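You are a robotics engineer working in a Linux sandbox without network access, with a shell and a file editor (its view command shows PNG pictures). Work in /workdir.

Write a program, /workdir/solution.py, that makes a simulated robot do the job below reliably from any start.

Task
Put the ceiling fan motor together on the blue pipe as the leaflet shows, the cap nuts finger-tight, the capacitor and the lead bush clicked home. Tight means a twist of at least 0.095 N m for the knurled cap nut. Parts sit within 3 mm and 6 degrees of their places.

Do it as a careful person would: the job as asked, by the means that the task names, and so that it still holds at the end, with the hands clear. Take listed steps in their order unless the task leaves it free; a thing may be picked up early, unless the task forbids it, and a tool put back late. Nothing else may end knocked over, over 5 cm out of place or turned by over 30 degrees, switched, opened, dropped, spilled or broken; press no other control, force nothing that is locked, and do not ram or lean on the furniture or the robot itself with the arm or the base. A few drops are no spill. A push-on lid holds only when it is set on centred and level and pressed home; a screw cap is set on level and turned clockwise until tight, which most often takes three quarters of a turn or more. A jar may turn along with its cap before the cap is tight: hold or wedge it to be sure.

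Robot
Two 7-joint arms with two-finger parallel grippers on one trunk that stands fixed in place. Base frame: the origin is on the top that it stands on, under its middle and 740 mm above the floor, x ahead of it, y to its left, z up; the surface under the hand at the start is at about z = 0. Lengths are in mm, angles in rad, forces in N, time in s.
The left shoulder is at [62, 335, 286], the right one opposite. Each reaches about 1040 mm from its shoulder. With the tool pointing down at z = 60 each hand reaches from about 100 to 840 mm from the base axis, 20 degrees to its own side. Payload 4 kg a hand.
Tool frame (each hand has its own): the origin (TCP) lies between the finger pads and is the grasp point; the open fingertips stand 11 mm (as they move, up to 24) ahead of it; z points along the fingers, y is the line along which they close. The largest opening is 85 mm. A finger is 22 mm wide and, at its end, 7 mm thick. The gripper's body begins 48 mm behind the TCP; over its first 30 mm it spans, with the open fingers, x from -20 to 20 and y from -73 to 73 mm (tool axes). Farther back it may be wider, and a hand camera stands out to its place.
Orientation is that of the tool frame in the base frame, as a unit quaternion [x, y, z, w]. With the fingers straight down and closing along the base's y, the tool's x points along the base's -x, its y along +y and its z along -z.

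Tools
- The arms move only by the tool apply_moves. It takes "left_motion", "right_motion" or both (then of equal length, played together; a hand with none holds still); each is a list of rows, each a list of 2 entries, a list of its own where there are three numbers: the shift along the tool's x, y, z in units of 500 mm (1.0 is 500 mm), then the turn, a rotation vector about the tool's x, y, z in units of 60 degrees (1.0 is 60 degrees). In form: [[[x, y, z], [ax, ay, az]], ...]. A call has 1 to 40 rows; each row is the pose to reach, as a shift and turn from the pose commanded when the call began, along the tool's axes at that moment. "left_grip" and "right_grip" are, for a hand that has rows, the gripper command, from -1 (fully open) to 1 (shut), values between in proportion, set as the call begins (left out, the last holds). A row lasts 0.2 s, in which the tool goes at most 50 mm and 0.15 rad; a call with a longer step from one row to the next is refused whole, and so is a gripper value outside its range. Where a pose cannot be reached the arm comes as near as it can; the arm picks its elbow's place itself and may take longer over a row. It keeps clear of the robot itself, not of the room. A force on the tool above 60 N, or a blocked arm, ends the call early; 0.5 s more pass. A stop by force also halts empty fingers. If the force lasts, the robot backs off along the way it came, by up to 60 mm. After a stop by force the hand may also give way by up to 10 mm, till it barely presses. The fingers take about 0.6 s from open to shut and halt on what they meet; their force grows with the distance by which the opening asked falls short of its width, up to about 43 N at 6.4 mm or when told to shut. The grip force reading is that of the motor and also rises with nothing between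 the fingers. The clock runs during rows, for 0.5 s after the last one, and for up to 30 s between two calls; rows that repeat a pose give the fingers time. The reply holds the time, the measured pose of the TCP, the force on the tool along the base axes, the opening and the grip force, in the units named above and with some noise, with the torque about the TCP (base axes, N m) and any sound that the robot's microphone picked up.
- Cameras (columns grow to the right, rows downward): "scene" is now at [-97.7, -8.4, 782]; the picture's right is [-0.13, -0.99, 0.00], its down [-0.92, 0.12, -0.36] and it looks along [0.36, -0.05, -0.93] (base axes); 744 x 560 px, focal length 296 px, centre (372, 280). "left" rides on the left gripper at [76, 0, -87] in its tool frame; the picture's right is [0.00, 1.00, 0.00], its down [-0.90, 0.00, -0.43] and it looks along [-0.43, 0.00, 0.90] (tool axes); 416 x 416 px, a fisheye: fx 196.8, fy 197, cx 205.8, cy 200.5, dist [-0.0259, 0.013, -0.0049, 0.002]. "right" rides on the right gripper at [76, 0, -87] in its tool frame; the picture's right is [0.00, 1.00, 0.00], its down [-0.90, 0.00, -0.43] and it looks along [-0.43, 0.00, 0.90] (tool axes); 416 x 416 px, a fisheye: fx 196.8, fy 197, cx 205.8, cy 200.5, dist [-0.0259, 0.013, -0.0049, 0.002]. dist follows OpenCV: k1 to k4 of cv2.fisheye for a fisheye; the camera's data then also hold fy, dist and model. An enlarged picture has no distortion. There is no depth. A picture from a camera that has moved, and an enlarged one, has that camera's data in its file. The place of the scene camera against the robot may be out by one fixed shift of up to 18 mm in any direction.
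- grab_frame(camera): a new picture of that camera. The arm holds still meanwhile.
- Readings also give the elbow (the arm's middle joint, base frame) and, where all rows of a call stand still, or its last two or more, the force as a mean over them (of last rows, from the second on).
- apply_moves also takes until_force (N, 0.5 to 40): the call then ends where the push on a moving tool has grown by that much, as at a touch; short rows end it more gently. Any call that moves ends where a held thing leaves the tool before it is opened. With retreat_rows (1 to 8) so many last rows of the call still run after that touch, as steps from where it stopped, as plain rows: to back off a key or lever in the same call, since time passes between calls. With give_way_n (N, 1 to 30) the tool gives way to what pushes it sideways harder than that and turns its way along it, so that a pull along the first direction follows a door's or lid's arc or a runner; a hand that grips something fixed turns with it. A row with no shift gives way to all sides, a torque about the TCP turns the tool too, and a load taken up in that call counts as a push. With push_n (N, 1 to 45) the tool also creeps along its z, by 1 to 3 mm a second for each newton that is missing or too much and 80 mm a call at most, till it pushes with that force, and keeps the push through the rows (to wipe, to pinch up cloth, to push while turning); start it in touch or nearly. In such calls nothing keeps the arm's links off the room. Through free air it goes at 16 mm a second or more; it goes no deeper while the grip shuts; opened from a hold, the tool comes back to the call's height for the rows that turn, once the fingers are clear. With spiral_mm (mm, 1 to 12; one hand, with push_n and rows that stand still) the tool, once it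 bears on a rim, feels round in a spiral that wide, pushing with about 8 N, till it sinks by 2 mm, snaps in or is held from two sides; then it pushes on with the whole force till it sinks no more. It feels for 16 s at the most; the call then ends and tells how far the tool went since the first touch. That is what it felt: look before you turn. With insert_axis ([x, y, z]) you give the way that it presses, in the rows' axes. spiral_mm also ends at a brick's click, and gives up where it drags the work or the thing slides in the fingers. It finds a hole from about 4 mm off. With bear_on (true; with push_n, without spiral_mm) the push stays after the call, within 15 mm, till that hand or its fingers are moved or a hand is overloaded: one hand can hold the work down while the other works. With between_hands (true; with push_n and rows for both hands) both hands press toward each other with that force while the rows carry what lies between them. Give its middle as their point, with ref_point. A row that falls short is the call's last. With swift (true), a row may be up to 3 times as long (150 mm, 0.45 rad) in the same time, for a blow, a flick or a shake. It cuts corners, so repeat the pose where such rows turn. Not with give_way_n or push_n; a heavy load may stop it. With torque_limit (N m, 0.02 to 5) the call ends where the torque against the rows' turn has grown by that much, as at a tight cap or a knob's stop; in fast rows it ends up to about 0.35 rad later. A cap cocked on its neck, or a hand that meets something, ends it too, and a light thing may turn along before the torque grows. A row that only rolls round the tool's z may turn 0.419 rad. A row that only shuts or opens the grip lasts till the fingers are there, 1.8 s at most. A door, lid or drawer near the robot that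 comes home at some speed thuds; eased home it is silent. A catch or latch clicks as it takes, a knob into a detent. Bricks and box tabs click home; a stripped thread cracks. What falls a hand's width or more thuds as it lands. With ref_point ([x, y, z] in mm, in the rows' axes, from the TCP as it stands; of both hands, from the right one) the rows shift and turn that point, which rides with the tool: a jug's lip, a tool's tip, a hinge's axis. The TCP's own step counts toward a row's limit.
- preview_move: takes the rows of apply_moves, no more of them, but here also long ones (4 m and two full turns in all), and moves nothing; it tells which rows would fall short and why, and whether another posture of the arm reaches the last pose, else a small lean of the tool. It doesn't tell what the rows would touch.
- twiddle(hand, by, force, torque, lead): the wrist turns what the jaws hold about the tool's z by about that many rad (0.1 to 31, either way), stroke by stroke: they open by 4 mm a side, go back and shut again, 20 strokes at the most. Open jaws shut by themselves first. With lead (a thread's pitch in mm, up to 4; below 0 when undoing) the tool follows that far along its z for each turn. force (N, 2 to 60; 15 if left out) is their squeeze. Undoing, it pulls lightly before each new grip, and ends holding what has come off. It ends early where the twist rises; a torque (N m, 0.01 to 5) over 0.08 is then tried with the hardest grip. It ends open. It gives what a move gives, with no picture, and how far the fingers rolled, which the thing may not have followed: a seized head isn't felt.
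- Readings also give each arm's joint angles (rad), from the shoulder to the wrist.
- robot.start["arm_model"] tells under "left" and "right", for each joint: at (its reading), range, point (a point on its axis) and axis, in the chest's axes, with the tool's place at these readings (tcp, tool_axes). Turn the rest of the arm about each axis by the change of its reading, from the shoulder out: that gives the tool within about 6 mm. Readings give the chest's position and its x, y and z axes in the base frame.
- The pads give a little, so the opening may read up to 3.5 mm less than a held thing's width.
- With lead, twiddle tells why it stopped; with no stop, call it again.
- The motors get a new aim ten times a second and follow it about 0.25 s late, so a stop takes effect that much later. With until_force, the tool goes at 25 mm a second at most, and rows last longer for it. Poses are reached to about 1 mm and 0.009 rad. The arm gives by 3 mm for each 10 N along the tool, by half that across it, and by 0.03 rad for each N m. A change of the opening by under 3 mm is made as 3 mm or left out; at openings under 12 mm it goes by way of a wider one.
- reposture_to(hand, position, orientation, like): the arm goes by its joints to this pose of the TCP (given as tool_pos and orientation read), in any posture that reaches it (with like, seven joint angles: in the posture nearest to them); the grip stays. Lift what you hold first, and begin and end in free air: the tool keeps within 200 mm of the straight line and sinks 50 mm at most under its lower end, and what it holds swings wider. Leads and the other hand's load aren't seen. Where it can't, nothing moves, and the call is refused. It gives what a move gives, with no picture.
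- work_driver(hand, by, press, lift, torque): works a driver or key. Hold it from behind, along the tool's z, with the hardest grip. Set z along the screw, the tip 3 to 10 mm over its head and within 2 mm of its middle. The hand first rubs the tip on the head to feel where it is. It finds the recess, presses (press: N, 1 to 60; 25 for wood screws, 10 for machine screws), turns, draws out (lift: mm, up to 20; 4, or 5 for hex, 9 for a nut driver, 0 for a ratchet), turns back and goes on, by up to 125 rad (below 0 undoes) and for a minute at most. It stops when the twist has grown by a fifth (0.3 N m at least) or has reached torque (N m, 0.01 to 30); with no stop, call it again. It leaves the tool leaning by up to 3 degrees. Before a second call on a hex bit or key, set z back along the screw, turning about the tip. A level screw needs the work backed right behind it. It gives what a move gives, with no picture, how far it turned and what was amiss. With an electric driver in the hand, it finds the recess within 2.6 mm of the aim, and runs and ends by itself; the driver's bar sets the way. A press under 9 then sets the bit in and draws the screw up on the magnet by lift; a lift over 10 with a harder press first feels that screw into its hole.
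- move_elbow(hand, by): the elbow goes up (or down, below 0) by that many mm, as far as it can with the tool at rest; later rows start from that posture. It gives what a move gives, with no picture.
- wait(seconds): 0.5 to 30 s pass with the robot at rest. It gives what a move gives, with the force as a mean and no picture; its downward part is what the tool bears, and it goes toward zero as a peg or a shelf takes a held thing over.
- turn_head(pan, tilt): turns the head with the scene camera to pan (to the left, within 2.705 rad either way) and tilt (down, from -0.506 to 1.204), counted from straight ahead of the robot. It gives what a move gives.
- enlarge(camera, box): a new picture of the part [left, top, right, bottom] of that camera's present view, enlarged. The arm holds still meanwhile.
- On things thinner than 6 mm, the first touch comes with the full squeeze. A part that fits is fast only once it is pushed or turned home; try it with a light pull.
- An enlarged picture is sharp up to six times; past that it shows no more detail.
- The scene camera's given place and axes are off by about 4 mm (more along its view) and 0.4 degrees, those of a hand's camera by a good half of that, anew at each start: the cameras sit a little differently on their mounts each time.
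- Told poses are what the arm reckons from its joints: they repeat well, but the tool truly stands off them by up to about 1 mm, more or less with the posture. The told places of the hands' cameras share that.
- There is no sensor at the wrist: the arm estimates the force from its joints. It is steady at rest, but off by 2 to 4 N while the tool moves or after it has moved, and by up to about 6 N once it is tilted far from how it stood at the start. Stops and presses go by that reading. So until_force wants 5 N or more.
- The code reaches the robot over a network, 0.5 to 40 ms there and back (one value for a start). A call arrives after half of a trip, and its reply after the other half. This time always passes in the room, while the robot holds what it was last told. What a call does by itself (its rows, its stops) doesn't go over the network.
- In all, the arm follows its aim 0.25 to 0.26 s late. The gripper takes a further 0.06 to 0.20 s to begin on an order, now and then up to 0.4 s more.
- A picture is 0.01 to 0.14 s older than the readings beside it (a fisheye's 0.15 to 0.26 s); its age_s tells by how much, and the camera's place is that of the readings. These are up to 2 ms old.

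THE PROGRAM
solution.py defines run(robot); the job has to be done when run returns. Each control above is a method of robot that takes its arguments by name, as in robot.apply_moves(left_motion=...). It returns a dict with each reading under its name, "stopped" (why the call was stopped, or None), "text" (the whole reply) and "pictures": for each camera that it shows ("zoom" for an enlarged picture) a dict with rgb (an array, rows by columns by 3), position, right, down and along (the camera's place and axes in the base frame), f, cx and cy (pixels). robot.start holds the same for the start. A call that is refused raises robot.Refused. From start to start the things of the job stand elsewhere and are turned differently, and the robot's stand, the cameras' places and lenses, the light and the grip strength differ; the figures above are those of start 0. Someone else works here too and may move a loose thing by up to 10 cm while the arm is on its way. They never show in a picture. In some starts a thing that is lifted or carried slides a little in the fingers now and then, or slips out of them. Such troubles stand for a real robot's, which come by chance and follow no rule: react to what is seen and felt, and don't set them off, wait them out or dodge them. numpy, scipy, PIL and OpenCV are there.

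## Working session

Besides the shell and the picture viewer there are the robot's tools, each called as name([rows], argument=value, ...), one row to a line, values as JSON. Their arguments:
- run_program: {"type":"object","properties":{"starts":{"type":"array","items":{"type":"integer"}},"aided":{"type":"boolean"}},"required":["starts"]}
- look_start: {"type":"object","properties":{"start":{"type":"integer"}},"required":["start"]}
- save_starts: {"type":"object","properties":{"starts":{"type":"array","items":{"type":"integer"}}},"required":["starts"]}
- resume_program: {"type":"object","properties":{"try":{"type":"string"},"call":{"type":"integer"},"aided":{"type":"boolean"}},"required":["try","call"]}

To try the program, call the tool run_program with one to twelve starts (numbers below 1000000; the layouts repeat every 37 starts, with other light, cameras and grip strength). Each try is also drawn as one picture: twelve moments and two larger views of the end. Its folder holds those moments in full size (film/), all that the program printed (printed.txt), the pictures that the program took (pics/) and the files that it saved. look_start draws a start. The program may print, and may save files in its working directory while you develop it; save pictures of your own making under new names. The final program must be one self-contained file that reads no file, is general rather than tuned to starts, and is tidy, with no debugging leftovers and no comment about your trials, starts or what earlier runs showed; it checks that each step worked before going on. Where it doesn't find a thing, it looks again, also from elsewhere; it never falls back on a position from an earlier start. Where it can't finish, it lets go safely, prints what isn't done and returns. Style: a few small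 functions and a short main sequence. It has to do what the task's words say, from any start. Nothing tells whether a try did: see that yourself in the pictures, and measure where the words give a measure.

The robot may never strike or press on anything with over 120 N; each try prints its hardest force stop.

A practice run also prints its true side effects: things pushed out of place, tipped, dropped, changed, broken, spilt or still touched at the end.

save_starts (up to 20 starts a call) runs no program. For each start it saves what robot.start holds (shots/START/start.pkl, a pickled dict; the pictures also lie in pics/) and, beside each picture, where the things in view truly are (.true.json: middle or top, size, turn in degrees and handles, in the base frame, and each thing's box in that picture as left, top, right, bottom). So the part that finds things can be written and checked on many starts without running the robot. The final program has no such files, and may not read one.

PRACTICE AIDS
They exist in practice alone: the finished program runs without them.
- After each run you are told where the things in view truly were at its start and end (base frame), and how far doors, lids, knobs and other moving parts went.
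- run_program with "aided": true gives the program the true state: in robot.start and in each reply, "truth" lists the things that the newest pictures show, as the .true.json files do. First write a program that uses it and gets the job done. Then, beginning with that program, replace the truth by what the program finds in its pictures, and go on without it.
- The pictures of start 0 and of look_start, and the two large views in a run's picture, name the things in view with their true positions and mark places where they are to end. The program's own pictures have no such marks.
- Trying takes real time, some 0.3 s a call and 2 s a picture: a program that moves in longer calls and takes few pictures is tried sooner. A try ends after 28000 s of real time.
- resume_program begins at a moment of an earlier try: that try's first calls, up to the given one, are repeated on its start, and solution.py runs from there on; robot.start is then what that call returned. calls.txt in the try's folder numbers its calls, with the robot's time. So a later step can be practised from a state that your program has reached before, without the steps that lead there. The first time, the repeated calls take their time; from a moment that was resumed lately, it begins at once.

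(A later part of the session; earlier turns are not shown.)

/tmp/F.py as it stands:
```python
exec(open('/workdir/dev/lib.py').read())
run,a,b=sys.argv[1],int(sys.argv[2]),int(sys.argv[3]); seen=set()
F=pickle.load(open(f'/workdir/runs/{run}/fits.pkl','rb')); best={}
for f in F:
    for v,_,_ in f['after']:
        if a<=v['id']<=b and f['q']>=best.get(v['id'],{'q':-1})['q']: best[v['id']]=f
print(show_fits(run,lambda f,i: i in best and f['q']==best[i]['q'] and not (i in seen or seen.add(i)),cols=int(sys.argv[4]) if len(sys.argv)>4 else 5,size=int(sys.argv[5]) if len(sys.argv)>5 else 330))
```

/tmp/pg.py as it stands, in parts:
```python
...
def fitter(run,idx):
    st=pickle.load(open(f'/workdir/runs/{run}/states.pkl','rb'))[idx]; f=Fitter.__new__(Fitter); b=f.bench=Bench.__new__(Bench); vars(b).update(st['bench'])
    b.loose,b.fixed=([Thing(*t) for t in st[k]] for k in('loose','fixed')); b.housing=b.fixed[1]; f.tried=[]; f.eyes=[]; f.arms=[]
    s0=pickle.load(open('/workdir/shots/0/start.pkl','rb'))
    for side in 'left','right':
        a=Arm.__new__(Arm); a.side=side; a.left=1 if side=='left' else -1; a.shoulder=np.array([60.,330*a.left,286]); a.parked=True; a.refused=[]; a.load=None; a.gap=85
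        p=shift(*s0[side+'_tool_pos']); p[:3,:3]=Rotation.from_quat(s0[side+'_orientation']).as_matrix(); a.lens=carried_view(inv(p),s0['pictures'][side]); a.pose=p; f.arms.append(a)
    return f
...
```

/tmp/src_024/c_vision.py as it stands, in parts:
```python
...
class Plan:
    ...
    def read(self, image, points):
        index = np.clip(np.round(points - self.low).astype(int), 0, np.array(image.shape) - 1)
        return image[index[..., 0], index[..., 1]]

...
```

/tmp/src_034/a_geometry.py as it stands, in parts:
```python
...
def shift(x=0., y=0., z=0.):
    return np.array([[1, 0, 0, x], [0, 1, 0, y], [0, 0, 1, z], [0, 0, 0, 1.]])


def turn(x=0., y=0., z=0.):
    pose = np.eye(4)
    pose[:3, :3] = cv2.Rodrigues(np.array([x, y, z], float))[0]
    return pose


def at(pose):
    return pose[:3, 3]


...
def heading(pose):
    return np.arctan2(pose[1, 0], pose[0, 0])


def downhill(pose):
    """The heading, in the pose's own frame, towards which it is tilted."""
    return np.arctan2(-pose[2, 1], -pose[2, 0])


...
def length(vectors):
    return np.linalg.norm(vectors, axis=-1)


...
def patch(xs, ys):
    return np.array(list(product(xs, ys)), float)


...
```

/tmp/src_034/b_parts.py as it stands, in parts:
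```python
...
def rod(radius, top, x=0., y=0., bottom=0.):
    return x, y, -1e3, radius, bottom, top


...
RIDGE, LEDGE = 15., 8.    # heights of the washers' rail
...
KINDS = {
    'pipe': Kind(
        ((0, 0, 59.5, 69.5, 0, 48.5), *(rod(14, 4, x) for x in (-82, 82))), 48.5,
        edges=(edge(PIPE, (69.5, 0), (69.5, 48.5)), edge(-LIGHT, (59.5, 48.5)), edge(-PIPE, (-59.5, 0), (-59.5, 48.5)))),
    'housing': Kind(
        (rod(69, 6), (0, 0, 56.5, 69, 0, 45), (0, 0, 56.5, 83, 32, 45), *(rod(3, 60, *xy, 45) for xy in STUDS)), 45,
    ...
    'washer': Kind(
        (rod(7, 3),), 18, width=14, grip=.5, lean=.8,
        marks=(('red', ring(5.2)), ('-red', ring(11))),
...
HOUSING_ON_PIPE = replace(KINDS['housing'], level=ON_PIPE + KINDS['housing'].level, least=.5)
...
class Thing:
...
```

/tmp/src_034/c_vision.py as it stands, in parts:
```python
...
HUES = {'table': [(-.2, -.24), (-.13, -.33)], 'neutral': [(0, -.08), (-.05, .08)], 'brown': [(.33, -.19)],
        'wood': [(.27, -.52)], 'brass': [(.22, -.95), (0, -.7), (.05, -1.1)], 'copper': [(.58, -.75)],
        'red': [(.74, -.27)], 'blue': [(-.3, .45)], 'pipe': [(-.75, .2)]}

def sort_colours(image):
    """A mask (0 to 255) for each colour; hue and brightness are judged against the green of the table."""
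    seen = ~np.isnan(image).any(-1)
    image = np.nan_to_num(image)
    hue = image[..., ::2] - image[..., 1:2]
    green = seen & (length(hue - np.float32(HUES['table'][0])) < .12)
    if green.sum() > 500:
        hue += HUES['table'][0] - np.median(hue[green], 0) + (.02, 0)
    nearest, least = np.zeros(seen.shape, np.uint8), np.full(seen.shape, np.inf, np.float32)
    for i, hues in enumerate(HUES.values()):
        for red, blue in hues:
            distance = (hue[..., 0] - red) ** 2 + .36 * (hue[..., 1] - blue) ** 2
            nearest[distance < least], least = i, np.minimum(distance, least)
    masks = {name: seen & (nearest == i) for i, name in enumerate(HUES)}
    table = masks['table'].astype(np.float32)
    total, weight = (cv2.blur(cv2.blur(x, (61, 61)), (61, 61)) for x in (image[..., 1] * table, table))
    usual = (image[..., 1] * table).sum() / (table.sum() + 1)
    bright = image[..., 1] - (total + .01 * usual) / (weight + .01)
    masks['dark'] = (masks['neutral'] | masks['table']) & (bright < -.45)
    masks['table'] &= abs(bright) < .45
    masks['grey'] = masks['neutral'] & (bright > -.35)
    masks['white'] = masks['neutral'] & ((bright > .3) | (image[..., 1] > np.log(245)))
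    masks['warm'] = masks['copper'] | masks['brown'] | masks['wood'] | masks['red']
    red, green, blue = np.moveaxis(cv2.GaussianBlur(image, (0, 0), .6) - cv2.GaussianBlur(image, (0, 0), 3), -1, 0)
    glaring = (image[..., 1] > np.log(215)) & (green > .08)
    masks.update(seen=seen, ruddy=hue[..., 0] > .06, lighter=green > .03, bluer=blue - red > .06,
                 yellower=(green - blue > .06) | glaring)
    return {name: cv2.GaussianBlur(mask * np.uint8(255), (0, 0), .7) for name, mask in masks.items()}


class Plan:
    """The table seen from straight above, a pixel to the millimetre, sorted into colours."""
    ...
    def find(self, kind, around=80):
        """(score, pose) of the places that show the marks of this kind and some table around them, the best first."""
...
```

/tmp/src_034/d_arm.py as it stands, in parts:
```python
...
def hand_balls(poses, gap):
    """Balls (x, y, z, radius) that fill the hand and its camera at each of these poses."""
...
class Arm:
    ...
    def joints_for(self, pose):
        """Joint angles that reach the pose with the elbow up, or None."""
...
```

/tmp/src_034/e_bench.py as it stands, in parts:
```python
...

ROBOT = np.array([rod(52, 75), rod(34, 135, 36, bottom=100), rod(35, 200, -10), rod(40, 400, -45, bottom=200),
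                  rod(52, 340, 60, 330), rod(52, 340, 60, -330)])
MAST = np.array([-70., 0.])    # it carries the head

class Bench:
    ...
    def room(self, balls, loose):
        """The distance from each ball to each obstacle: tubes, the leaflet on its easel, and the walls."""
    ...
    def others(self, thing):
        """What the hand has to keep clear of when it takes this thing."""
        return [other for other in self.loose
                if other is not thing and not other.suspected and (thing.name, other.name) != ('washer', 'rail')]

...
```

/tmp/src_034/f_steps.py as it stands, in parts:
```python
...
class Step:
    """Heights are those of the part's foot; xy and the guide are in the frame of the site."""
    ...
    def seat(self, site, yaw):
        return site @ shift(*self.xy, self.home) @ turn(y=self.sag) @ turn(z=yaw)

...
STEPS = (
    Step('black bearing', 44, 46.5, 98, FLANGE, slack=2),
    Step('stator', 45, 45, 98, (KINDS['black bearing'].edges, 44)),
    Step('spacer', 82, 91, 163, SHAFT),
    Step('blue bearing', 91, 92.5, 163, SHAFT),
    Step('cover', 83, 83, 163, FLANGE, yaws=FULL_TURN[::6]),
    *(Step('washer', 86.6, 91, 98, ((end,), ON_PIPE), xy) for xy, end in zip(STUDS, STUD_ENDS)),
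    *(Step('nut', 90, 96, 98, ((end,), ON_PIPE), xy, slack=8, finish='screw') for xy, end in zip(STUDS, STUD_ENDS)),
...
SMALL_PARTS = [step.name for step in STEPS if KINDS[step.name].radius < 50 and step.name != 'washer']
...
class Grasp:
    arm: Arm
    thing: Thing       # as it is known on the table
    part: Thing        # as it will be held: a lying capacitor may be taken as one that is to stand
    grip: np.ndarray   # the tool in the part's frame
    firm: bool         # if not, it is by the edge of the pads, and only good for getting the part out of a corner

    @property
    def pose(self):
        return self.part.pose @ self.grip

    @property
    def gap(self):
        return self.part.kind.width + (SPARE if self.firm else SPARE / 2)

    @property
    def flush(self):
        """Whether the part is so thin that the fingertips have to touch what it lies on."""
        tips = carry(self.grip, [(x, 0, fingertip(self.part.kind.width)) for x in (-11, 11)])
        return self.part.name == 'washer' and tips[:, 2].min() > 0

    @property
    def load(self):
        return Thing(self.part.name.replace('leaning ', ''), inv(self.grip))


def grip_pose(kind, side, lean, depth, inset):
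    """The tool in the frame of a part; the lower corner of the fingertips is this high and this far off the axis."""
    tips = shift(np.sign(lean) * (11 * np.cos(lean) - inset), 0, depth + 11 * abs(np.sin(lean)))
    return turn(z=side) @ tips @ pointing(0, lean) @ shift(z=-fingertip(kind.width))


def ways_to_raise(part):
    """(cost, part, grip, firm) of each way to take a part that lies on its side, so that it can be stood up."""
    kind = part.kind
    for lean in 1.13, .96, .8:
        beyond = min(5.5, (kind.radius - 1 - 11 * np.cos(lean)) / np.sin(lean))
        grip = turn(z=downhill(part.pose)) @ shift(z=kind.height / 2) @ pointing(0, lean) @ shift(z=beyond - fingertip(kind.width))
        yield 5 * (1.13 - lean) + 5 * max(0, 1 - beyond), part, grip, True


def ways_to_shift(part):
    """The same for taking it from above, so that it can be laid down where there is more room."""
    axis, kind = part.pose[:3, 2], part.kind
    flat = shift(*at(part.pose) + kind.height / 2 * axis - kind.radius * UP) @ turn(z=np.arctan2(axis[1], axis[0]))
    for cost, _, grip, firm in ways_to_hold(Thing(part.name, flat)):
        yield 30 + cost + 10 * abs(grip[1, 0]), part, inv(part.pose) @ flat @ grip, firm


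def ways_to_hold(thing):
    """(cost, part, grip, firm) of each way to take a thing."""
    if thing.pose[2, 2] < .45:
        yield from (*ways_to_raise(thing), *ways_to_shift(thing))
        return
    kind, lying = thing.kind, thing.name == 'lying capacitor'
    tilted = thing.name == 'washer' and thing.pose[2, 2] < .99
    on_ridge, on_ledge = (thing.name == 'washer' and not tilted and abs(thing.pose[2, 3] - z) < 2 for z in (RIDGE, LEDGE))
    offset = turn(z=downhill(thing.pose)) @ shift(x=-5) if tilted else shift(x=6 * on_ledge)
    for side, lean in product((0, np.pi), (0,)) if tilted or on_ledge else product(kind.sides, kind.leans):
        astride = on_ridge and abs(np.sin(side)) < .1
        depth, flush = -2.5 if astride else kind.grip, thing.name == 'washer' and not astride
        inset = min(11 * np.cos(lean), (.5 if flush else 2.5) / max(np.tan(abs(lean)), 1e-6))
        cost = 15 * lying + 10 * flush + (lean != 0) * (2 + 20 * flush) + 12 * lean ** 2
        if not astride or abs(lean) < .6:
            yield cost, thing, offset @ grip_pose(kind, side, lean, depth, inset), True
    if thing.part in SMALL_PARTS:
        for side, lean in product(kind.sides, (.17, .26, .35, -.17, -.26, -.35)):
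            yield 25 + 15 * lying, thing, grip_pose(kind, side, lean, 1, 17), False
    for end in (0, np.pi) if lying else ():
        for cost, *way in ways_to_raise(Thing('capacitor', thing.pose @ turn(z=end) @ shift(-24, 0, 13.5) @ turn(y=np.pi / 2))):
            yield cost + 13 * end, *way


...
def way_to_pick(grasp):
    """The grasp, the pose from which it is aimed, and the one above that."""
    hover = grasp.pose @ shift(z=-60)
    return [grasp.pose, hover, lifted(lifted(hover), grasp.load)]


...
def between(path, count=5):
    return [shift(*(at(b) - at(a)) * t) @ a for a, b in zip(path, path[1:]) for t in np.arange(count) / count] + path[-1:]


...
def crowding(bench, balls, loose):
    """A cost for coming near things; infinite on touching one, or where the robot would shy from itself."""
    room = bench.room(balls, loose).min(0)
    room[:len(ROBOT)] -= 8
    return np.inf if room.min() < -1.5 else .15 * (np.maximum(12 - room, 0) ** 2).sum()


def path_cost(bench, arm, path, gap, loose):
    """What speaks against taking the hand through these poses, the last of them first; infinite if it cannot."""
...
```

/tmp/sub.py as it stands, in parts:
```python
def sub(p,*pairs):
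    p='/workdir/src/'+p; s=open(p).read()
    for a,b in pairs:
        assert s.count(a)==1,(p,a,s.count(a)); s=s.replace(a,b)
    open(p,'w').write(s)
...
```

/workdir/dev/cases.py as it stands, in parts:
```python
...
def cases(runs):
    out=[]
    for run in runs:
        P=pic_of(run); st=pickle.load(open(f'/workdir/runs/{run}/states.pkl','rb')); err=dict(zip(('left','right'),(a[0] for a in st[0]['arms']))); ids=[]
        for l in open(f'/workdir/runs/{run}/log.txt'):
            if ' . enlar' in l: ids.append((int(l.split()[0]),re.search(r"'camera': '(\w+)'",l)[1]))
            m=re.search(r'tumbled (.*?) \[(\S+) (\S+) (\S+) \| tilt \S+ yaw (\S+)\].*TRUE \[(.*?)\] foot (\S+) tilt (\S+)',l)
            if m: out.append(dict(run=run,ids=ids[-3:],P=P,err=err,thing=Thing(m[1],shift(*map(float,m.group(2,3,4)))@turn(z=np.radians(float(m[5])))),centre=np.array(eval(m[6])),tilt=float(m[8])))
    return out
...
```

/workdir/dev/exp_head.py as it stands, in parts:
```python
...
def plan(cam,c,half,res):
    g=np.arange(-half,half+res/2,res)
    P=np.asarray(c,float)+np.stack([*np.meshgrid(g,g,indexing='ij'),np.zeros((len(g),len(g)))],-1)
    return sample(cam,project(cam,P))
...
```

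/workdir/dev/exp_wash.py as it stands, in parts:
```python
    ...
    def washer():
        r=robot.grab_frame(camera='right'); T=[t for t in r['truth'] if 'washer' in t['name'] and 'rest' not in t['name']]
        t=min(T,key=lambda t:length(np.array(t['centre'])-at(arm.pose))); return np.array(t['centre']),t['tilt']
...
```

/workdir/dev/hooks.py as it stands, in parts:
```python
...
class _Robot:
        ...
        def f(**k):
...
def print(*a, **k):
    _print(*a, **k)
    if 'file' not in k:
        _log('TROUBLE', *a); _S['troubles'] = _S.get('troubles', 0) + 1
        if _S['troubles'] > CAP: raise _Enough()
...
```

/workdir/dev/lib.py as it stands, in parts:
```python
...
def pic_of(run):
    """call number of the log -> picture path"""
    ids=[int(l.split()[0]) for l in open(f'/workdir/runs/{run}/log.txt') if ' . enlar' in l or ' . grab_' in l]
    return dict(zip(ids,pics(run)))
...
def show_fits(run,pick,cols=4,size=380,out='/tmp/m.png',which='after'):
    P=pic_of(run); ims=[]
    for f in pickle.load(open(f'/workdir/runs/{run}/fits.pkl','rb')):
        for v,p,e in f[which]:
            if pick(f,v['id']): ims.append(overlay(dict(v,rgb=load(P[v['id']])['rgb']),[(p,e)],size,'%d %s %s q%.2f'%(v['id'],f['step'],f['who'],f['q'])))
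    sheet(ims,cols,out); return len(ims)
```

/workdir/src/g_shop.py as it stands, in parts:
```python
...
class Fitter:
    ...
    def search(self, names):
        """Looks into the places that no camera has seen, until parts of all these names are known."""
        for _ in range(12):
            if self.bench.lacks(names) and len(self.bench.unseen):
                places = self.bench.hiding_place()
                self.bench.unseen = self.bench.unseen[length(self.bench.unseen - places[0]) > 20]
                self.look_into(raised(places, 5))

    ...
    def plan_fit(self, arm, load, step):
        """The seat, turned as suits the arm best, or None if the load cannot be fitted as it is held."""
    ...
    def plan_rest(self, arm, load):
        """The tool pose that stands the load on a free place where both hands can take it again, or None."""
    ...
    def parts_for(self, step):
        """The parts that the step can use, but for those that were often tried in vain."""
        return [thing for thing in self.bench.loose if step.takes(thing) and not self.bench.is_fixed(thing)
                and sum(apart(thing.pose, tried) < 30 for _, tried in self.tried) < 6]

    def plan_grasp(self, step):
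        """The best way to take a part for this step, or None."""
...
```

```bash
cd /workdir; cat /tmp/t2.py; python3 /tmp/F.py 034_start124 250 251 4 400; cp /tmp/m.png /tmp/m1.png; cat > /tmp/x.py <<'E'
exec(open('/workdir/dev/lib.py').read())
print(show_fits('034_start124',lambda f,i: i in (250,251,298,299,375,376,448,449),cols=4,size=400))
E
python3 /tmp/x.py
```

```text
exec(open('/tmp/pg.py').read().split("if __name__")[0])
import glob,re
runs={}
for p in sorted(glob.glob('/workdir/runs/02[2-8]*/states.pkl')):
    r=p.split('/')[-2]
    if 0 in pickle.load(open(p,'rb')): runs[int(r.split('start')[1])%37]=r
def one(l):
    try: f=fitter(runs[l],0)
    except Exception as e: return f'{l} {e}'
    out=[]; b=f.bench
    for t in b.loose:
        if t.name=='leaning stator': t.name='stator'
    for step in STEPS:
        g=f.plan_grasp(step)
        if g is None: out.append(f'{step.name}:'+('NONE '+str([at(t.pose)[:2].round().tolist() for t in f.parts_for(step)]) if f.parts_for(step) else 'unknown'))
        else:
            c=path_cost(b,g.arm,way_to_pick(g),g.gap,b.others(g.thing)); lean=np.degrees(np.arccos(-g.pose[2,2]))
            if c>22 or (step.name=='washer' and g.flush) or not g.firm or (lean>25 and step.name!='capacitor'):
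                out.append(f'{step.name}:{g.arm.side[0]} {at(g.pose)[:2].round()} lean {lean:.0f} cost {c:.0f} swing {g.arm.joints_for(g.pose)[0]:.1f}'+' flush'*int(g.flush)+' EDGE'*(not g.firm))
            b.loose.remove(g.thing)
        b.fixed.append(Thing(step.name,step.seat(b.site,0)))
    return f'{l} {runs[l]}: '+'; '.join(out)
from multiprocessing import Pool
for s in Pool(2).imap(one,sorted(runs)): print(s,flush=True)
2
12
```

View /tmp/m.png

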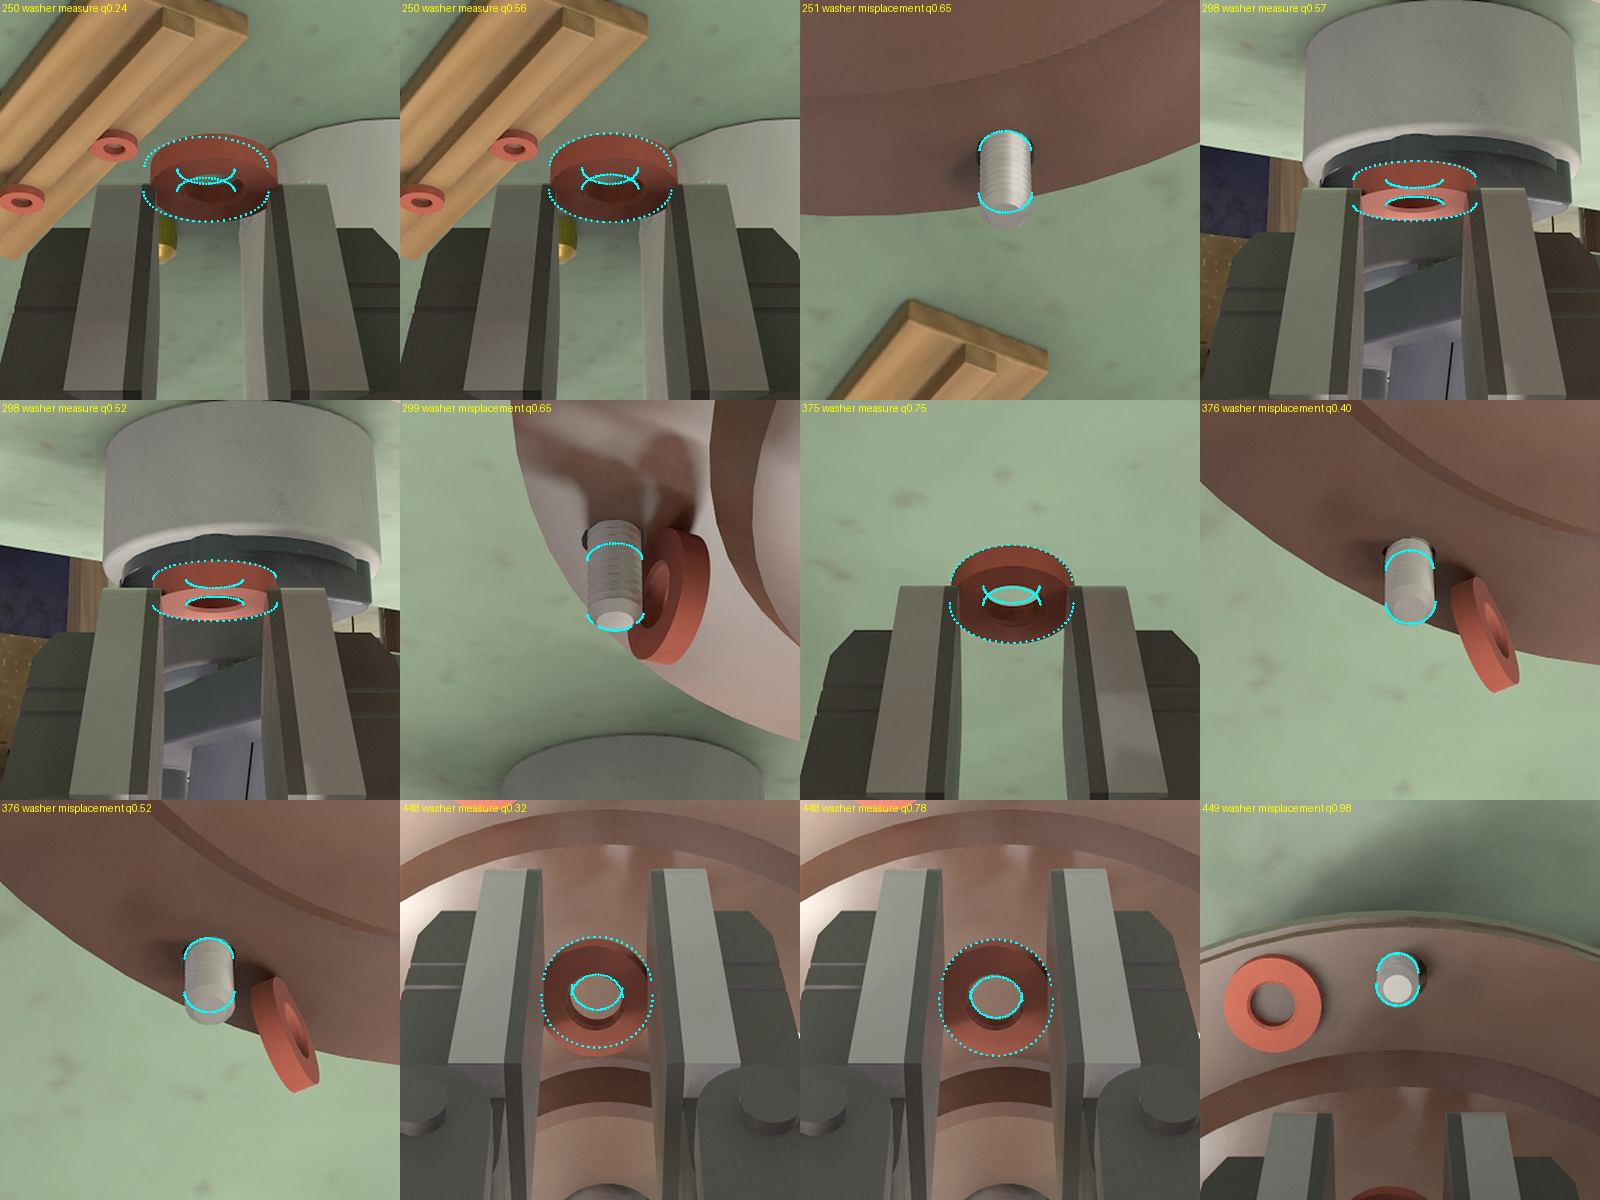

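```bash
cd /workdir; cat /tmp/sub.py; cat > /tmp/e1.py <<'E'
exec(open('/tmp/sub.py').read())
sub('c_vision.py',('''def sort_colours(image):''','''def table_hue(hues):
    """The commonest of these hues among those that the table's green may take on under a camera's colour cast."""
    counts, reds, blues = np.histogram2d(*hues.T, 40, ((-.5, .3), (-.6, .2)))
    grid = patch(reds[:-1], blues[:-1]) + .01
    greenness, warmth = -grid.sum(1) / 2, (grid[:, 0] - grid[:, 1]) / 2
    odds = np.exp(-((greenness - .19) / .075) ** 2 - ((warmth - .04) / .2) ** 2)
    near = hues[length(hues - grid[np.argmax(cv2.GaussianBlur(counts, (0, 0), 1.5).ravel() * odds)]) < .12]
    return np.median(near, 0) if len(near) > 50 else np.array(HUES['table'][0])


def sort_colours(image):'''),
('''    green = seen & (length(hue - np.float32(HUES['table'][0])) < .12)
    if green.sum() > 500:
        hue += HUES['table'][0] - np.median(hue[green], 0) + (.02, 0)
''','''    hue += HUES['table'][0] - table_hue(hue[seen][::7]) + (.02, 0)
'''))
sub('f_steps.py',('''    firm: bool         # if not, it is by the edge of the pads, and only good for getting the part out of a corner''',
'''    firm: bool         # if not, it is only good for getting the part out of a corner'''),
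('''def ways_to_hold(thing):
    """(cost, part, grip, firm) of each way to take a thing."""
    if thing.pose[2, 2] < .45:
        yield from (*ways_to_raise(thing), *ways_to_shift(thing))
        return
    kind, lying = thing.kind, thing.name == 'lying capacitor'
    tilted = thing.name == 'washer' and thing.pose[2, 2] < .99
    on_ridge, on_ledge = (thing.name == 'washer' and not tilted and abs(thing.pose[2, 3] - z) < 2 for z in (RIDGE, LEDGE))
    offset = turn(z=downhill(thing.pose)) @ shift(x=-5) if tilted else shift(x=6 * on_ledge)
    for side, lean in product((0, np.pi), (0,)) if tilted or on_ledge else product(kind.sides, kind.leans):
        astride = on_ridge and abs(np.sin(side)) < .1
        depth, flush = -2.5 if astride else kind.grip, thing.name == 'washer' and not astride
        inset = min(11 * np.cos(lean), (.5 if flush else 2.5) / max(np.tan(abs(lean)), 1e-6))
        cost = 15 * lying + 10 * flush + (lean != 0) * (2 + 20 * flush) + 12 * lean ** 2
        if not astride or abs(lean) < .6:
            yield cost, thing, offset @ grip_pose(kind, side, lean, depth, inset), True
    if thing.part in SMALL_PARTS:
        for side, lean in product(kind.sides, (.17, .26, .35, -.17, -.26, -.35)):
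            yield 25 + 15 * lying, thing, grip_pose(kind, side, lean, 1, 17), False
''','''def ways_to_pinch(washer):
    """The same for a washer: astride the ridge of its rail, or else with the fingertips on what it lies on."""
    kind, tilted = washer.kind, washer.pose[2, 2] < .99
    on_ridge, on_ledge = (not tilted and abs(washer.pose[2, 3] - z) < 2 for z in (RIDGE, LEDGE))
    facing, aside = turn(z=tilted * downhill(washer.pose)), 6 * on_ledge - 5 * tilted
    for side, lean in product((0, np.pi) if tilted or on_ledge else kind.sides, (*kind.leans, .96, -.96)):
        cost, over_ridge = 2 * (lean != 0) + 12 * lean ** 2, lean * np.cos(side)
        if on_ridge and abs(np.sin(side)) < .1:
            yield cost, washer, grip_pose(kind, side, lean, -5 if lean else -3, inset_for(lean, 2.5)), -.4 < lean < .6
        elif not on_ledge or over_ridge < -.7 or 0 <= over_ridge < .8:
            grip = shift(x=0 if lean else aside) @ grip_pose(kind, side, lean, kind.grip, inset_for(lean, .3))
            yield cost + (30 if lean else 10), washer, facing @ grip, abs(lean) < .2


def ways_to_hold(thing):
    """(cost, part, grip, firm) of each way to take a thing."""
    kind, lying = thing.kind, thing.name == 'lying capacitor'
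    if thing.pose[2, 2] < .45:
        yield from (*ways_to_raise(thing), *ways_to_shift(thing))
        return
    if thing.name == 'washer':
        yield from ways_to_pinch(thing)
        return
    for side, lean in product(kind.sides, kind.leans):
        yield 15 * lying + 2 * (lean != 0) + 12 * lean ** 2, thing, grip_pose(kind, side, lean, kind.grip, inset_for(lean, 2.5)), True
    if thing.part in SMALL_PARTS:
        for side, lean in product(kind.sides, (.17, .26, .35, -.17, -.26, -.35)):
            yield 25 + 15 * lying, thing, grip_pose(kind, side, lean, 1, 17), False
'''),
('''def ways_to_raise(part):''','''def inset_for(lean, rise):
    """The inset with which the edge of leaning fingertips rises at most this much from their corner to the axis."""
    return min(11 * np.cos(lean), rise / max(np.tan(abs(lean)), 1e-6))


def ways_to_raise(part):'''),
('''    return np.inf if room.min() < -1.5 else .15 * (np.maximum(12 - room, 0) ** 2).sum()''',
'''    shyness = 6 * max(0, 14 - room[:len(ROBOT)].min())
    return np.inf if room.min() < -1.5 else shyness + .15 * (np.maximum(12 - room, 0) ** 2).sum()'''),
("Step('washer', 86.6, 91, 98,","Step('washer', 86.6, 91.5, 98,"),
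)
sub('b_parts.py',("width=14, grip=.5, lean=.8,","width=14, grip=.5,"))
E
python3 /tmp/e1.py
cat > /tmp/t3.py <<'E'
import sys,glob,re
src=sys.argv[1]
exec(open('/tmp/pg.py').read().split("if __name__")[0].replace("exec(open('/workdir/dev/lib.py').read())","exec(open('/workdir/dev/lib.py').read().replace('/workdir/src',src))"))
runs={}
for p in sorted(glob.glob('/workdir/runs/0[23][0-9]_*/states.pkl')):
    r=p.split('/')[-2]
    if 0 in pickle.load(open(p,'rb')): runs[int(r.split('start')[1])%37]=r
def one(l):
    try: f=fitter(runs[l],0)
    except Exception as e: return f'{l} {e}'
    out=[]; b=f.bench
    for t in b.loose:
        if t.name=='leaning stator': t.name='stator'
    for step in STEPS:
        g=f.plan_grasp(step)
        if g is None: out.append(f'{l} {step.name}:'+('NONE '+str([at(t.pose)[:2].round().tolist() for t in f.parts_for(step)]) if f.parts_for(step) else 'unknown'))
        else:
            lean=np.degrees(np.arccos(-g.pose[2,2]))*np.sign(g.pose[2,0])
            fitok=g.firm and f.plan_fit(g.arm,g.load,step) is not None
            out.append(f'{l} {step.name}:{g.arm.side[0]} {at(g.thing.pose)[:2].round()} lean {lean:.0f} yaw {np.degrees(heading(g.pose)):.0f}'.replace('lean -0','lean 0')+' flush'*int(g.flush)+' LOOSE'*(not g.firm)+' REST'*(not fitok)+(' NOREST' if not fitok and f.plan_rest(g.arm,g.load) is None else ''))
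            b.loose.remove(g.thing)
        b.fixed.append(Thing(step.name,step.seat(b.site,0)))
    return '\n'.join(out)
for l in sorted(runs): print(one(l),flush=True)
E
export OMP_NUM_THREADS=1; (time python3 /tmp/t3.py /tmp/src_034 > /tmp/old.txt) 2>&1 | grep real & python3 /tmp/t3.py /workdir/src > /tmp/new.txt; wait; wc -l /tmp/old.txt /tmp/new.txt; diff /tmp/old.txt /tmp/new.txt | grep '^[<>]' | sort -s -k2,2n | head -150
```

```text
def sub(p,*pairs):
    p='/workdir/src/'+p; s=open(p).read()
    for a,b in pairs:
        assert s.count(a)==1,(p,a,s.count(a)); s=s.replace(a,b)
    open(p,'w').write(s)
def cut(p,a,b):
    s=open('/workdir/src/'+p).read(); i=s.index(a); return s[i:s.index(b,i)]
real	3m22.709s
  544 /tmp/old.txt
  544 /tmp/new.txt
 1088 total
< 3 nut:r [132. 275.] lean -20 yaw -15 REST
> 3 nut:r [132. 275.] lean -20 yaw -30 REST
< 6 blue bearing:l [ 89. -38.] lean -30 yaw -60
> 6 blue bearing:l [ 89. -38.] lean -30 yaw -45
< 7 nut:r [157. 351.] lean -20 yaw -45 REST
> 7 nut:r [157. 351.] lean -20 yaw -30 REST
< 8 washer:NONE [[227.0, 191.0]]
> 8 washer:r [227. 191.] lean -10 yaw 15 flush
< 10 black bearing:r [119.   0.] lean -10 yaw 45
> 10 black bearing:r [119.   0.] lean -20 yaw 60
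< 12 washer:r [192. 364.] lean 20 yaw 108
> 12 washer:r [192. 364.] lean 30 yaw 108
< 13 blue bearing:r [155.  18.] lean 0 yaw 75
> 13 blue bearing:r [155.  18.] lean 0 yaw 60
< 13 washer:r [187. 328.] lean 20 yaw 101
< 13 washer:r [180. 367.] lean -20 yaw -49 flush
< 13 washer:r [172. 407.] lean 30 yaw 131 flush
> 13 washer:r [187. 328.] lean 30 yaw 101
> 13 washer:l [180. 367.] lean -43 yaw 101 LOOSE REST
> 13 washer:r [172. 407.] lean 30 yaw 131 flush LOOSE REST
< 13 bush:l [  50. -248.] lean -20 yaw 105 REST
> 13 bush:l [  50. -248.] lean -20 yaw 75 LOOSE REST
< 16 capacitor:l [142. -64.] lean 0 yaw -104 REST
> 16 capacitor:l [142. -64.] lean -10 yaw -104 REST
< 22 washer:r [174. 379.] lean -20 yaw -48 flush
> 22 washer:r [174. 379.] lean 30 yaw 132 flush LOOSE REST
< 22 nut:r [106.  57.] lean 0 yaw 0
< 22 nut:r [102. 258.] lean -20 yaw -60 REST
> 22 nut:r [106.  57.] lean -10 yaw 90 REST
> 22 nut:r [102. 258.] lean 43 yaw 120 REST
< 22 bush:r [  72. -255.] lean -43 yaw 75 REST
> 22 bush:l [  72. -255.] lean -20 yaw 75 LOOSE REST
< 27 washer:l [248. 484.] lean -30 yaw 98
> 27 washer:l [248. 484.] lean -20 yaw 98
< 31 blue bearing:l [ 104. -199.] lean 10 yaw -75
> 31 blue bearing:l [ 104. -199.] lean -10 yaw 15
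```

```bash
cd /workdir; grep -E "^(13|22) " /tmp/new.txt | grep -E "washer|bush|nut"; grep -hE "sight .* (bush|nut) |previ.*short" runs/030_start87/log.txt runs/030_start96/log.txt | cut -c1-150; cat > /tmp/t4.py <<'E'
exec(open('/tmp/pg.py').read().split("if __name__")[0])
for run in '034_start124','034_start133':
    f=fitter(run,5); b=f.bench
    for t in [t for t in b.loose if t.name=='washer' and t.pose[1,3]>300]:
        print(run,at(t.pose)); res=[]
        for cost,part,grip,firm in ways_to_hold(t):
            for arm in f.arms:
                g=Grasp(arm,t,part,grip,firm)
                if g.flush and cost>36: continue
                c=path_cost(b,arm,way_to_pick(g),g.gap,b.others(t))
                if c<200:
                    room=b.room(hand_balls(between(way_to_pick(g)),g.gap),b.others(t)).min(0)
                    res.append((cost+c+12*(not firm),'%s lean %.0f yaw %.0f flush %d firm %d base %.0f path %.0f robot %s other %.0f q %s'%(arm.side,np.degrees(np.arccos(-g.pose[2,2]))*np.sign(g.pose[2,0]),np.degrees(heading(g.pose)),g.flush,firm,cost,c,room[:6].min().round(),room[6:].min(),arm.joints_for(g.pose))))
        res.sort()
        for c,s in [r for r in res if 'flush 0' in r[1]][:5]+[r for r in res if 'flush 1' in r[1]][:2]: print('   %.0f'%c,s)
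E
OMP_NUM_THREADS=1 python3 /tmp/t4.py
```

```text
13 washer:r [193. 289.] lean 10 yaw 101
13 washer:r [187. 328.] lean 30 yaw 101
13 washer:l [180. 367.] lean -43 yaw 101 LOOSE REST
13 washer:r [172. 407.] lean 30 yaw 131 flush LOOSE REST
13 nut:l [332. 455.] lean 0 yaw 30
13 nut:r [183.  87.] lean -10 yaw 180 REST
13 nut:l [-50. 382.] lean -30 yaw 120 REST
13 nut:l [112. 389.] lean -43 yaw 45 REST
13 bush:l [  50. -248.] lean -20 yaw 75 LOOSE REST
22 washer:r [198. 262.] lean 10 yaw 102
22 washer:r [190. 301.] lean 20 yaw 102
22 washer:r [182. 340.] lean 30 yaw 102
22 washer:r [174. 379.] lean 30 yaw 132 flush LOOSE REST
22 nut:r [276. 175.] lean 0 yaw 60
22 nut:r [229. 167.] lean 0 yaw 75
22 nut:r [106.  57.] lean -10 yaw 90 REST
22 nut:r [102. 258.] lean 43 yaw 120 REST
22 bush:l [  72. -255.] lean -20 yaw 75 LOOSE REST
 292    512 sight left nut [332.1 454.5 0.0 | tilt 0.0 yaw 0.0] tool [332.1 454.5 27.7 | tilt 0.0 yaw 30.0]
 326    731 sight right nut [182.4 86.7 0.0 | tilt 0.0 yaw 0.0] tool [178.3 86.7 29.2 | tilt 9.7 yaw 180.0]
 345    767 sight right nut [399.9 -23.0 0.0 | tilt 0.0 yaw 0.0] tool [399.9 -23.0 27.7 | tilt 0.0 yaw 105.0]
 384    990 sight left nut [111.9 389.0 0.0 | tilt 0.0 yaw 0.0] tool [119.7 396.9 28.7 | tilt 43.0 yaw 45.0]
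 403   1025 sight left nut [399.6 -23.8 0.0 | tilt 0.0 yaw 0.0] tool [399.6 -23.8 27.7 | tilt 0.0 yaw -60.0]
 435   1247 sight left nut [-50.3 382.2 0.0 | tilt 0.0 yaw 0.0] tool [-55.9 372.6 28.7 | tilt 43.0 yaw -120.0]
 455   1294 sight left nut [399.0 -49.3 0.0 | tilt 0.0 yaw 0.0] tool [399.0 -49.3 27.7 | tilt 0.0 yaw -60.0]
 560   1631 sight left bush [52.0 -246.8 0.0 | tilt 0.0 yaw 0.0] tool [50.8 -242.2 29.4 | tilt 20.1 yaw 105.0]
 579   1672 sight left bush [401.3 -21.4 0.0 | tilt 0.0 yaw 0.0] tool [401.3 -21.4 27.1 | tilt 0.0 yaw -60.0]
 407    769     . previ  right hand would fall short: row 2 (row 2: the arm would meet the robot's body; short by 11.0 mm and 0.0 rad; no clear postur
 417    804     . previ  right hand would fall short: row 2 (row 2: the arm would meet the robot's body; short by 11.0 mm and 0.0 rad; no clear postur
 488    933 sight right nut [228.4 167.8 0.0 | tilt 0.0 yaw 0.0] tool [228.4 167.8 27.7 | tilt 0.0 yaw 150.0]
 519   1137 sight right nut [276.1 174.9 0.0 | tilt 0.0 yaw 0.0] tool [276.1 174.9 27.7 | tilt 0.0 yaw 60.0]
 555   1357 sight right nut [105.6 57.0 0.0 | tilt 0.0 yaw 0.0] tool [105.6 57.0 27.7 | tilt 0.0 yaw 0.0]
 586   1571 sight right nut [101.7 259.2 0.0 | tilt 0.0 yaw 0.0] tool [105.1 253.2 30.0 | tilt 29.8 yaw -60.0]
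 605   1605 sight right nut [377.1 202.5 0.0 | tilt 0.0 yaw 0.0] tool [377.1 202.5 27.7 | tilt 0.0 yaw 0.0]
 706   1944 sight left bush [72.4 -254.7 0.0 | tilt 0.0 yaw 0.0] tool [72.4 -243.7 28.1 | tilt 43.0 yaw -90.0]
 726   1985 sight left bush [403.6 202.6 0.0 | tilt 0.0 yaw 0.0] tool [403.6 202.6 27.1 | tilt 0.0 yaw -120.0]
034_start124 [185.81 328.73  15.  ]
   9 right lean 30 yaw 101 flush 0 firm 1 base 5 path 3 robot 28.0 other 23 q [ 1.27  0.89  0.    1.57  0.86  0.31 -1.26]
   21 right lean -30 yaw -79 flush 0 firm 0 base 5 path 4 robot 29.0 other 20 q [1.27 0.89 0.   1.57 0.86 0.31 1.88]
   27 right lean -20 yaw -79 flush 0 firm 1 base 3 path 23 robot 19.0 other 23 q [1.31 0.93 0.   1.38 0.29 0.53 2.47]
   30 right lean 20 yaw 101 flush 0 firm 1 base 3 path 26 robot 18.0 other 23 q [ 1.31  0.93  0.    1.38  0.29  0.53 -0.68]
   47 right lean 43 yaw 101 flush 0 firm 0 base 9 path 26 robot 43.0 other 20 q [ 1.21  0.91  0.    1.77 -1.05 -0.42  0.6 ]
   41 right lean -10 yaw -19 flush 1 firm 1 base 32 path 9 robot 31.0 other 8 q [1.31 1.11 0.   0.87 0.19 1.15 1.58]
   42 right lean -10 yaw -4 flush 1 firm 1 base 32 path 10 robot 30.0 other 12 q [1.31 1.15 0.   0.79 0.18 1.24 1.33]
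034_start124 [172.47 406.54  15.  ]
   51 right lean 30 yaw 131 flush 1 firm 0 base 35 path 3 robot 29.0 other 22 q [ 1.24  1.13  0.    0.96  0.6   0.87 -1.39]
   51 right lean -30 yaw -49 flush 1 firm 0 base 35 path 3 robot 29.0 other 22 q [1.24 1.13 0.   0.96 0.6  0.87 1.75]
034_start124 [179.56 367.3   15.  ]
   33 left lean -43 yaw 101 flush 0 firm 0 base 9 path 12 robot 36.0 other 19 q [ 1.27  0.82  0.    2.45 -0.56  0.64  0.1 ]
   46 right lean 55 yaw 101 flush 0 firm 0 base 13 path 21 robot 25.0 other 14 q [ 1.2   1.02  0.    1.78 -0.75 -0.68  0.29]
   69 right lean -43 yaw -79 flush 0 firm 0 base 9 path 48 robot 16.0 other 16 q [1.25 0.95 0.   1.65 1.95 0.36 0.78]
   69 right lean 43 yaw 101 flush 0 firm 0 base 9 path 48 robot 16.0 other 19 q [ 1.25  0.95  0.    1.65  1.95  0.36 -2.36]
   49 right lean -20 yaw -49 flush 1 firm 0 base 33 path 3 robot 27.0 other 12 q [1.28 1.08 0.   1.   0.38 0.91 1.93]
   51 right lean 30 yaw 116 flush 1 firm 0 base 35 path 3 robot 22.0 other 17 q [ 1.25  0.99  0.    1.31  0.7   0.57 -1.31]
034_start133 [172.55 379.91  15.  ]
   101 right lean 55 yaw 101 flush 0 firm 0 base 13 path 76 robot 14.0 other 15 q [ 1.22  1.03  0.    1.74 -0.77 -0.66  0.32]
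   51 right lean 30 yaw 131 flush 1 firm 0 base 35 path 3 robot 30.0 other 23 q [ 1.22  1.07  0.    1.09  0.64  0.82 -1.48]
   51 right lean -30 yaw -49 flush 1 firm 0 base 35 path 3 robot 32.0 other 23 q [1.22 1.07 0.   1.09 0.64 0.82 1.66]
034_start133 [189.   301.61  15.  ]
   7 right lean 20 yaw 101 flush 0 firm 1 base 3 path 3 robot 28.0 other 24 q [ 1.29  0.88  0.    1.49  0.35  0.48 -0.76]
   7 right lean -20 yaw -79 flush 0 firm 1 base 3 path 3 robot 38.0 other 24 q [1.29 0.88 0.   1.49 0.35 0.48 2.38]
   9 right lean 30 yaw 101 flush 0 firm 1 base 5 path 4 robot 46.0 other 24 q [ 1.24  0.86  0.    1.67  1.02  0.3  -1.47]
   13 right lean -10 yaw -79 flush 0 firm 1 base 2 path 10 robot 27.0 other 25 q [1.33 0.95 0.   1.27 0.1  0.77 2.64]
   21 right lean -30 yaw -79 flush 0 firm 0 base 5 path 4 robot 50.0 other 23 q [1.24 0.86 0.   1.67 1.02 0.3  1.68]
   37 right lean -10 yaw -49 flush 1 firm 1 base 32 path 4 robot 41.0 other 10 q [1.31 0.99 0.   1.15 0.18 0.91 2.05]
   37 right lean -10 yaw -19 flush 1 firm 1 base 32 path 5 robot 36.0 other 9 q [1.3  1.05 0.   1.02 0.19 1.07 1.53]
034_start133 [180.85 340.66  15.  ]
   29 right lean -43 yaw -79 flush 0 firm 0 base 9 path 8 robot 32.0 other 19 q [1.22 0.92 0.   1.73 2.03 0.41 0.66]
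   29 left lean -43 yaw -79 flush 0 firm 0 base 9 path 8 robot 32.0 other 19 q [-0.9   0.82  0.    2.46  0.56  0.63 -0.11]
   29 right lean 43 yaw 101 flush 0 firm 0 base 9 path 8 robot 32.0 other 19 q [ 1.22  0.92  0.    1.73  2.03  0.41 -2.48]
   30 right lean 30 yaw 101 flush 0 firm 1 base 5 path 25 robot 18.0 other 24 q [ 1.28  0.91  0.    1.53  0.8   0.33 -1.2 ]
   39 right lean -30 yaw -79 flush 0 firm 0 base 5 path 22 robot 19.0 other 23 q [1.28 0.91 0.   1.53 0.8  0.33 1.94]
   47 right lean -10 yaw -19 flush 1 firm 1 base 32 path 14 robot 27.0 other 9 q [1.32 1.14 0.   0.8  0.18 1.19 1.58]
   49 right lean -20 yaw -49 flush 1 firm 0 base 33 path 3 robot 38.0 other 12 q [1.26 1.02 0.   1.13 0.4  0.85 1.86]
```

```bash
cd /workdir; cat > /tmp/e2.py <<'E'
exec(open('/tmp/sub.py').read())
sub('e_bench.py',('''ROBOT = np.array([rod(52, 75), rod(34, 135, 36, bottom=100), rod(35, 200, -10), rod(40, 400, -45, bottom=200),
                  rod(52, 340, 60, 330), rod(52, 340, 60, -330)])
''','''COLUMNS = rod(52, 340, 60, 330), rod(52, 340, 60, -330)    # they carry the shoulders
ROBOT = np.array([*COLUMNS, rod(52, 75), rod(34, 135, 36, bottom=100), rod(35, 200, -10), rod(40, 400, -45, bottom=200)])
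'''))
sub('f_steps.py',('''    room = bench.room(balls, loose).min(0)
    room[:len(ROBOT)] -= 8
    shyness = 6 * max(0, 14 - room[:len(ROBOT)].min())
''','''    rooms = bench.room(balls, loose)
    shyness, room = 8 * (22 - rooms[balls[:, 2] > 60, :len(COLUMNS)].min(initial=22)), rooms.min(0)
    room[:len(ROBOT)] -= 8
'''),("cost, over_ridge = 2 * (lean != 0) + 12 * lean ** 2, lean * np.cos(side)","cost, over_ridge = 2 * (lean != 0) + 3 * (lean < -.4) + 12 * lean ** 2, lean * np.cos(side)"))
E
python3 /tmp/e2.py
cat > /tmp/wb2.py <<'E'
exec(open('/workdir/dev/lib.py').read())
import re
LOG=[]
_sc=sort_colours
def sort_colours(image):
    seen=~np.isnan(image).any(-1); im=np.nan_to_num(image); hue=im[...,::2]-im[...,1:2]
    green=seen&(length(hue-np.float32(HUES['table'][0]))<.12)
    old=np.median(hue[green],0) if green.sum()>500 else None
    LOG.append((old,table_hue(hue[seen][::7]),green.sum()/max(1,seen.sum())))
    return _sc(image) if FULL else {}
FULL=False
bad=0;n=0;D=[]
for d in sorted(glob.glob('/workdir/runs/034_start*')+glob.glob('/workdir/runs/030_start*')+glob.glob('/workdir/runs/024_start2[0-3]')):
    run=os.path.basename(d); P=pic_of(run); ids=sorted(P); L=open(d+'/log.txt').read().split('\n')
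    head=[load(P[i]) for i in ids[3:9]]+[load(P[ids[2]])]
    Plan(head,(-200,-750),(1000,800)); o,nw,s=LOG[-1]; msg=f'{run} head old {o} new {nw}'; worst=0
    for k,l in enumerate(L):
        m=re.search(r'look_into \[\s*(\S+)\s+(\S+)',l)
        if m and k%2:
            i=next((int(x.split()[0]) for x in L[k:k+14] if ' . enlar' in x),None)
            if i is None: continue
            xy=np.array([float(m[1]),float(m[2])]); Plan([load(P[i])],xy-190,xy+190); o,nw,s=LOG[-1]; n+=1
            e=9 if o is None else length(o-nw); D.append(e)
            if e>.03: msg+=f'\n    pic {i} old {o} new {nw} share {s:.2f}'
    print(msg,flush=True)
print(n,np.percentile(D,(50,90,99)))
E
cat > /tmp/wb3.py <<'E'
exec(open('/workdir/dev/lib.py').read())
run='034_start33'; P=pic_of(run); ims=[]
for i in 20,22,25,28:
    v=load(P[i]); xy=np.array([313.,37]); plan=Plan([v],xy-300,xy+300)
    print(i,[(round(s,2),at(p)[:2].round(1)) for s,p in plan.find(HOUSING_ON_PIPE)])
    for name,kind in KINDS.items():
        if kind.marks and name!='housing':
            r=[(round(float(s),2),at(p)[:2].round().tolist()) for s,p in plan.find(kind)]
            if r: print('    ',name,r)
print(pickle.load(open(f'/workdir/runs/{run}/states.pkl','rb')).keys() if os.path.exists(f'/workdir/runs/{run}/states.pkl') else '')
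E
export OMP_NUM_THREADS=1; python3 /tmp/wb3.py > /tmp/wb3.txt 2>&1 & timeout 170 python3 /tmp/wb2.py; wait; cat /tmp/wb3.txt; grep ' update ' runs/034_start33/log.txt | head -2 | cut -c1-900
```

```text
024_start20 head old [-0.19 -0.18] new [-0.19 -0.18]
024_start21 head old [-0.15 -0.23] new [-0.15 -0.23]
024_start22 head old [-0.18 -0.26] new [-0.18 -0.26]
024_start23 head old [-0.26 -0.17] new [-0.26 -0.17]
030_start100 head old [-0.18 -0.15] new [-0.18 -0.15]
030_start74 head old [-0.17 -0.22] new [-0.17 -0.22]
030_start76 head old [-0.16 -0.28] new [-0.16 -0.28]
030_start79 head old [-0.11 -0.3 ] new [-0.11 -0.3 ]
030_start80 head old [-0.15 -0.23] new [-0.15 -0.23]
030_start82 head old [-0.21 -0.2 ] new [-0.21 -0.2 ]
030_start83 head old [-0.19 -0.22] new [-0.19 -0.22]
030_start84 head old [-0.21 -0.18] new [-0.21 -0.18]
030_start87 head old [-0.19 -0.22] new [-0.19 -0.22]
030_start89 head old [-0.17 -0.19] new [-0.17 -0.19]
030_start90 head old [-0.24 -0.17] new [-0.24 -0.17]
030_start96 head old [-0.19 -0.23] new [-0.19 -0.23]
034_start111 head old [-0.18 -0.23] new [-0.18 -0.23]
034_start118 head old [-0.14 -0.22] new [-0.14 -0.22]
034_start119 head old [-0.14 -0.25] new [-0.14 -0.25]
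034_start121 head old [-0.15 -0.27] new [-0.15 -0.27]
034_start124 head old [-0.17 -0.25] new [-0.17 -0.25]
034_start126 head old [-0.16 -0.23] new [-0.16 -0.22]
034_start133 head old [-0.16 -0.26] new [-0.16 -0.26]
034_start32 head old [-0.11 -0.29] new [-0.1  -0.29]
034_start33 head old [-0.17 -0.22] new [-0.17 -0.22]
034_start34 head old [-0.15 -0.21] new [-0.15 -0.21]
034_start35 head old [-0.17 -0.24] new [-0.17 -0.24]
034_start36 head old [-0.21 -0.21] new [-0.21 -0.21]
496 [0.   0.01 0.02]
20 [(np.float64(0.97), array([334.6,  43.7]))]
     cover [(0.7, [407.0, 251.0])]
     rail [(0.66, [182.0, 183.0])]
     rest [(1.0, [373.0, -151.0])]
     black bearing [(0.67, [474.0, -31.0])]
     spacer [(0.9, [234.0, -62.0])]
     bush [(0.84, [469.0, 115.0])]
     nut [(0.96, [243.0, 123.0]), (0.85, [204.0, 41.0])]
     washer [(1.0, [191.0, 155.0]), (1.0, [179.0, 192.0])]
22 [(np.float64(0.77), array([331.4,  45.7]))]
     rail [(0.51, [182.0, 185.0])]
     black bearing [(0.67, [473.0, -26.0])]
     spacer [(0.93, [233.0, -58.0])]
     bush [(0.99, [465.0, 118.0])]
     nut [(0.96, [242.0, 128.0]), (0.9, [204.0, 47.0])]
     washer [(1.0, [179.0, 197.0]), (1.0, [192.0, 160.0])]
25 [(np.float64(0.78), array([334.7,  43.9]))]
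     cover [(0.89, [304.0, 54.0])]
     nut [(0.63, [239.0, -60.0])]
28 [(np.float64(0.82), array([329.3,  43.5]))]
     spacer [(0.84, [232.0, -61.0])]
     nut [(0.96, [240.0, 124.0]), (0.95, [201.0, 42.0])]
```

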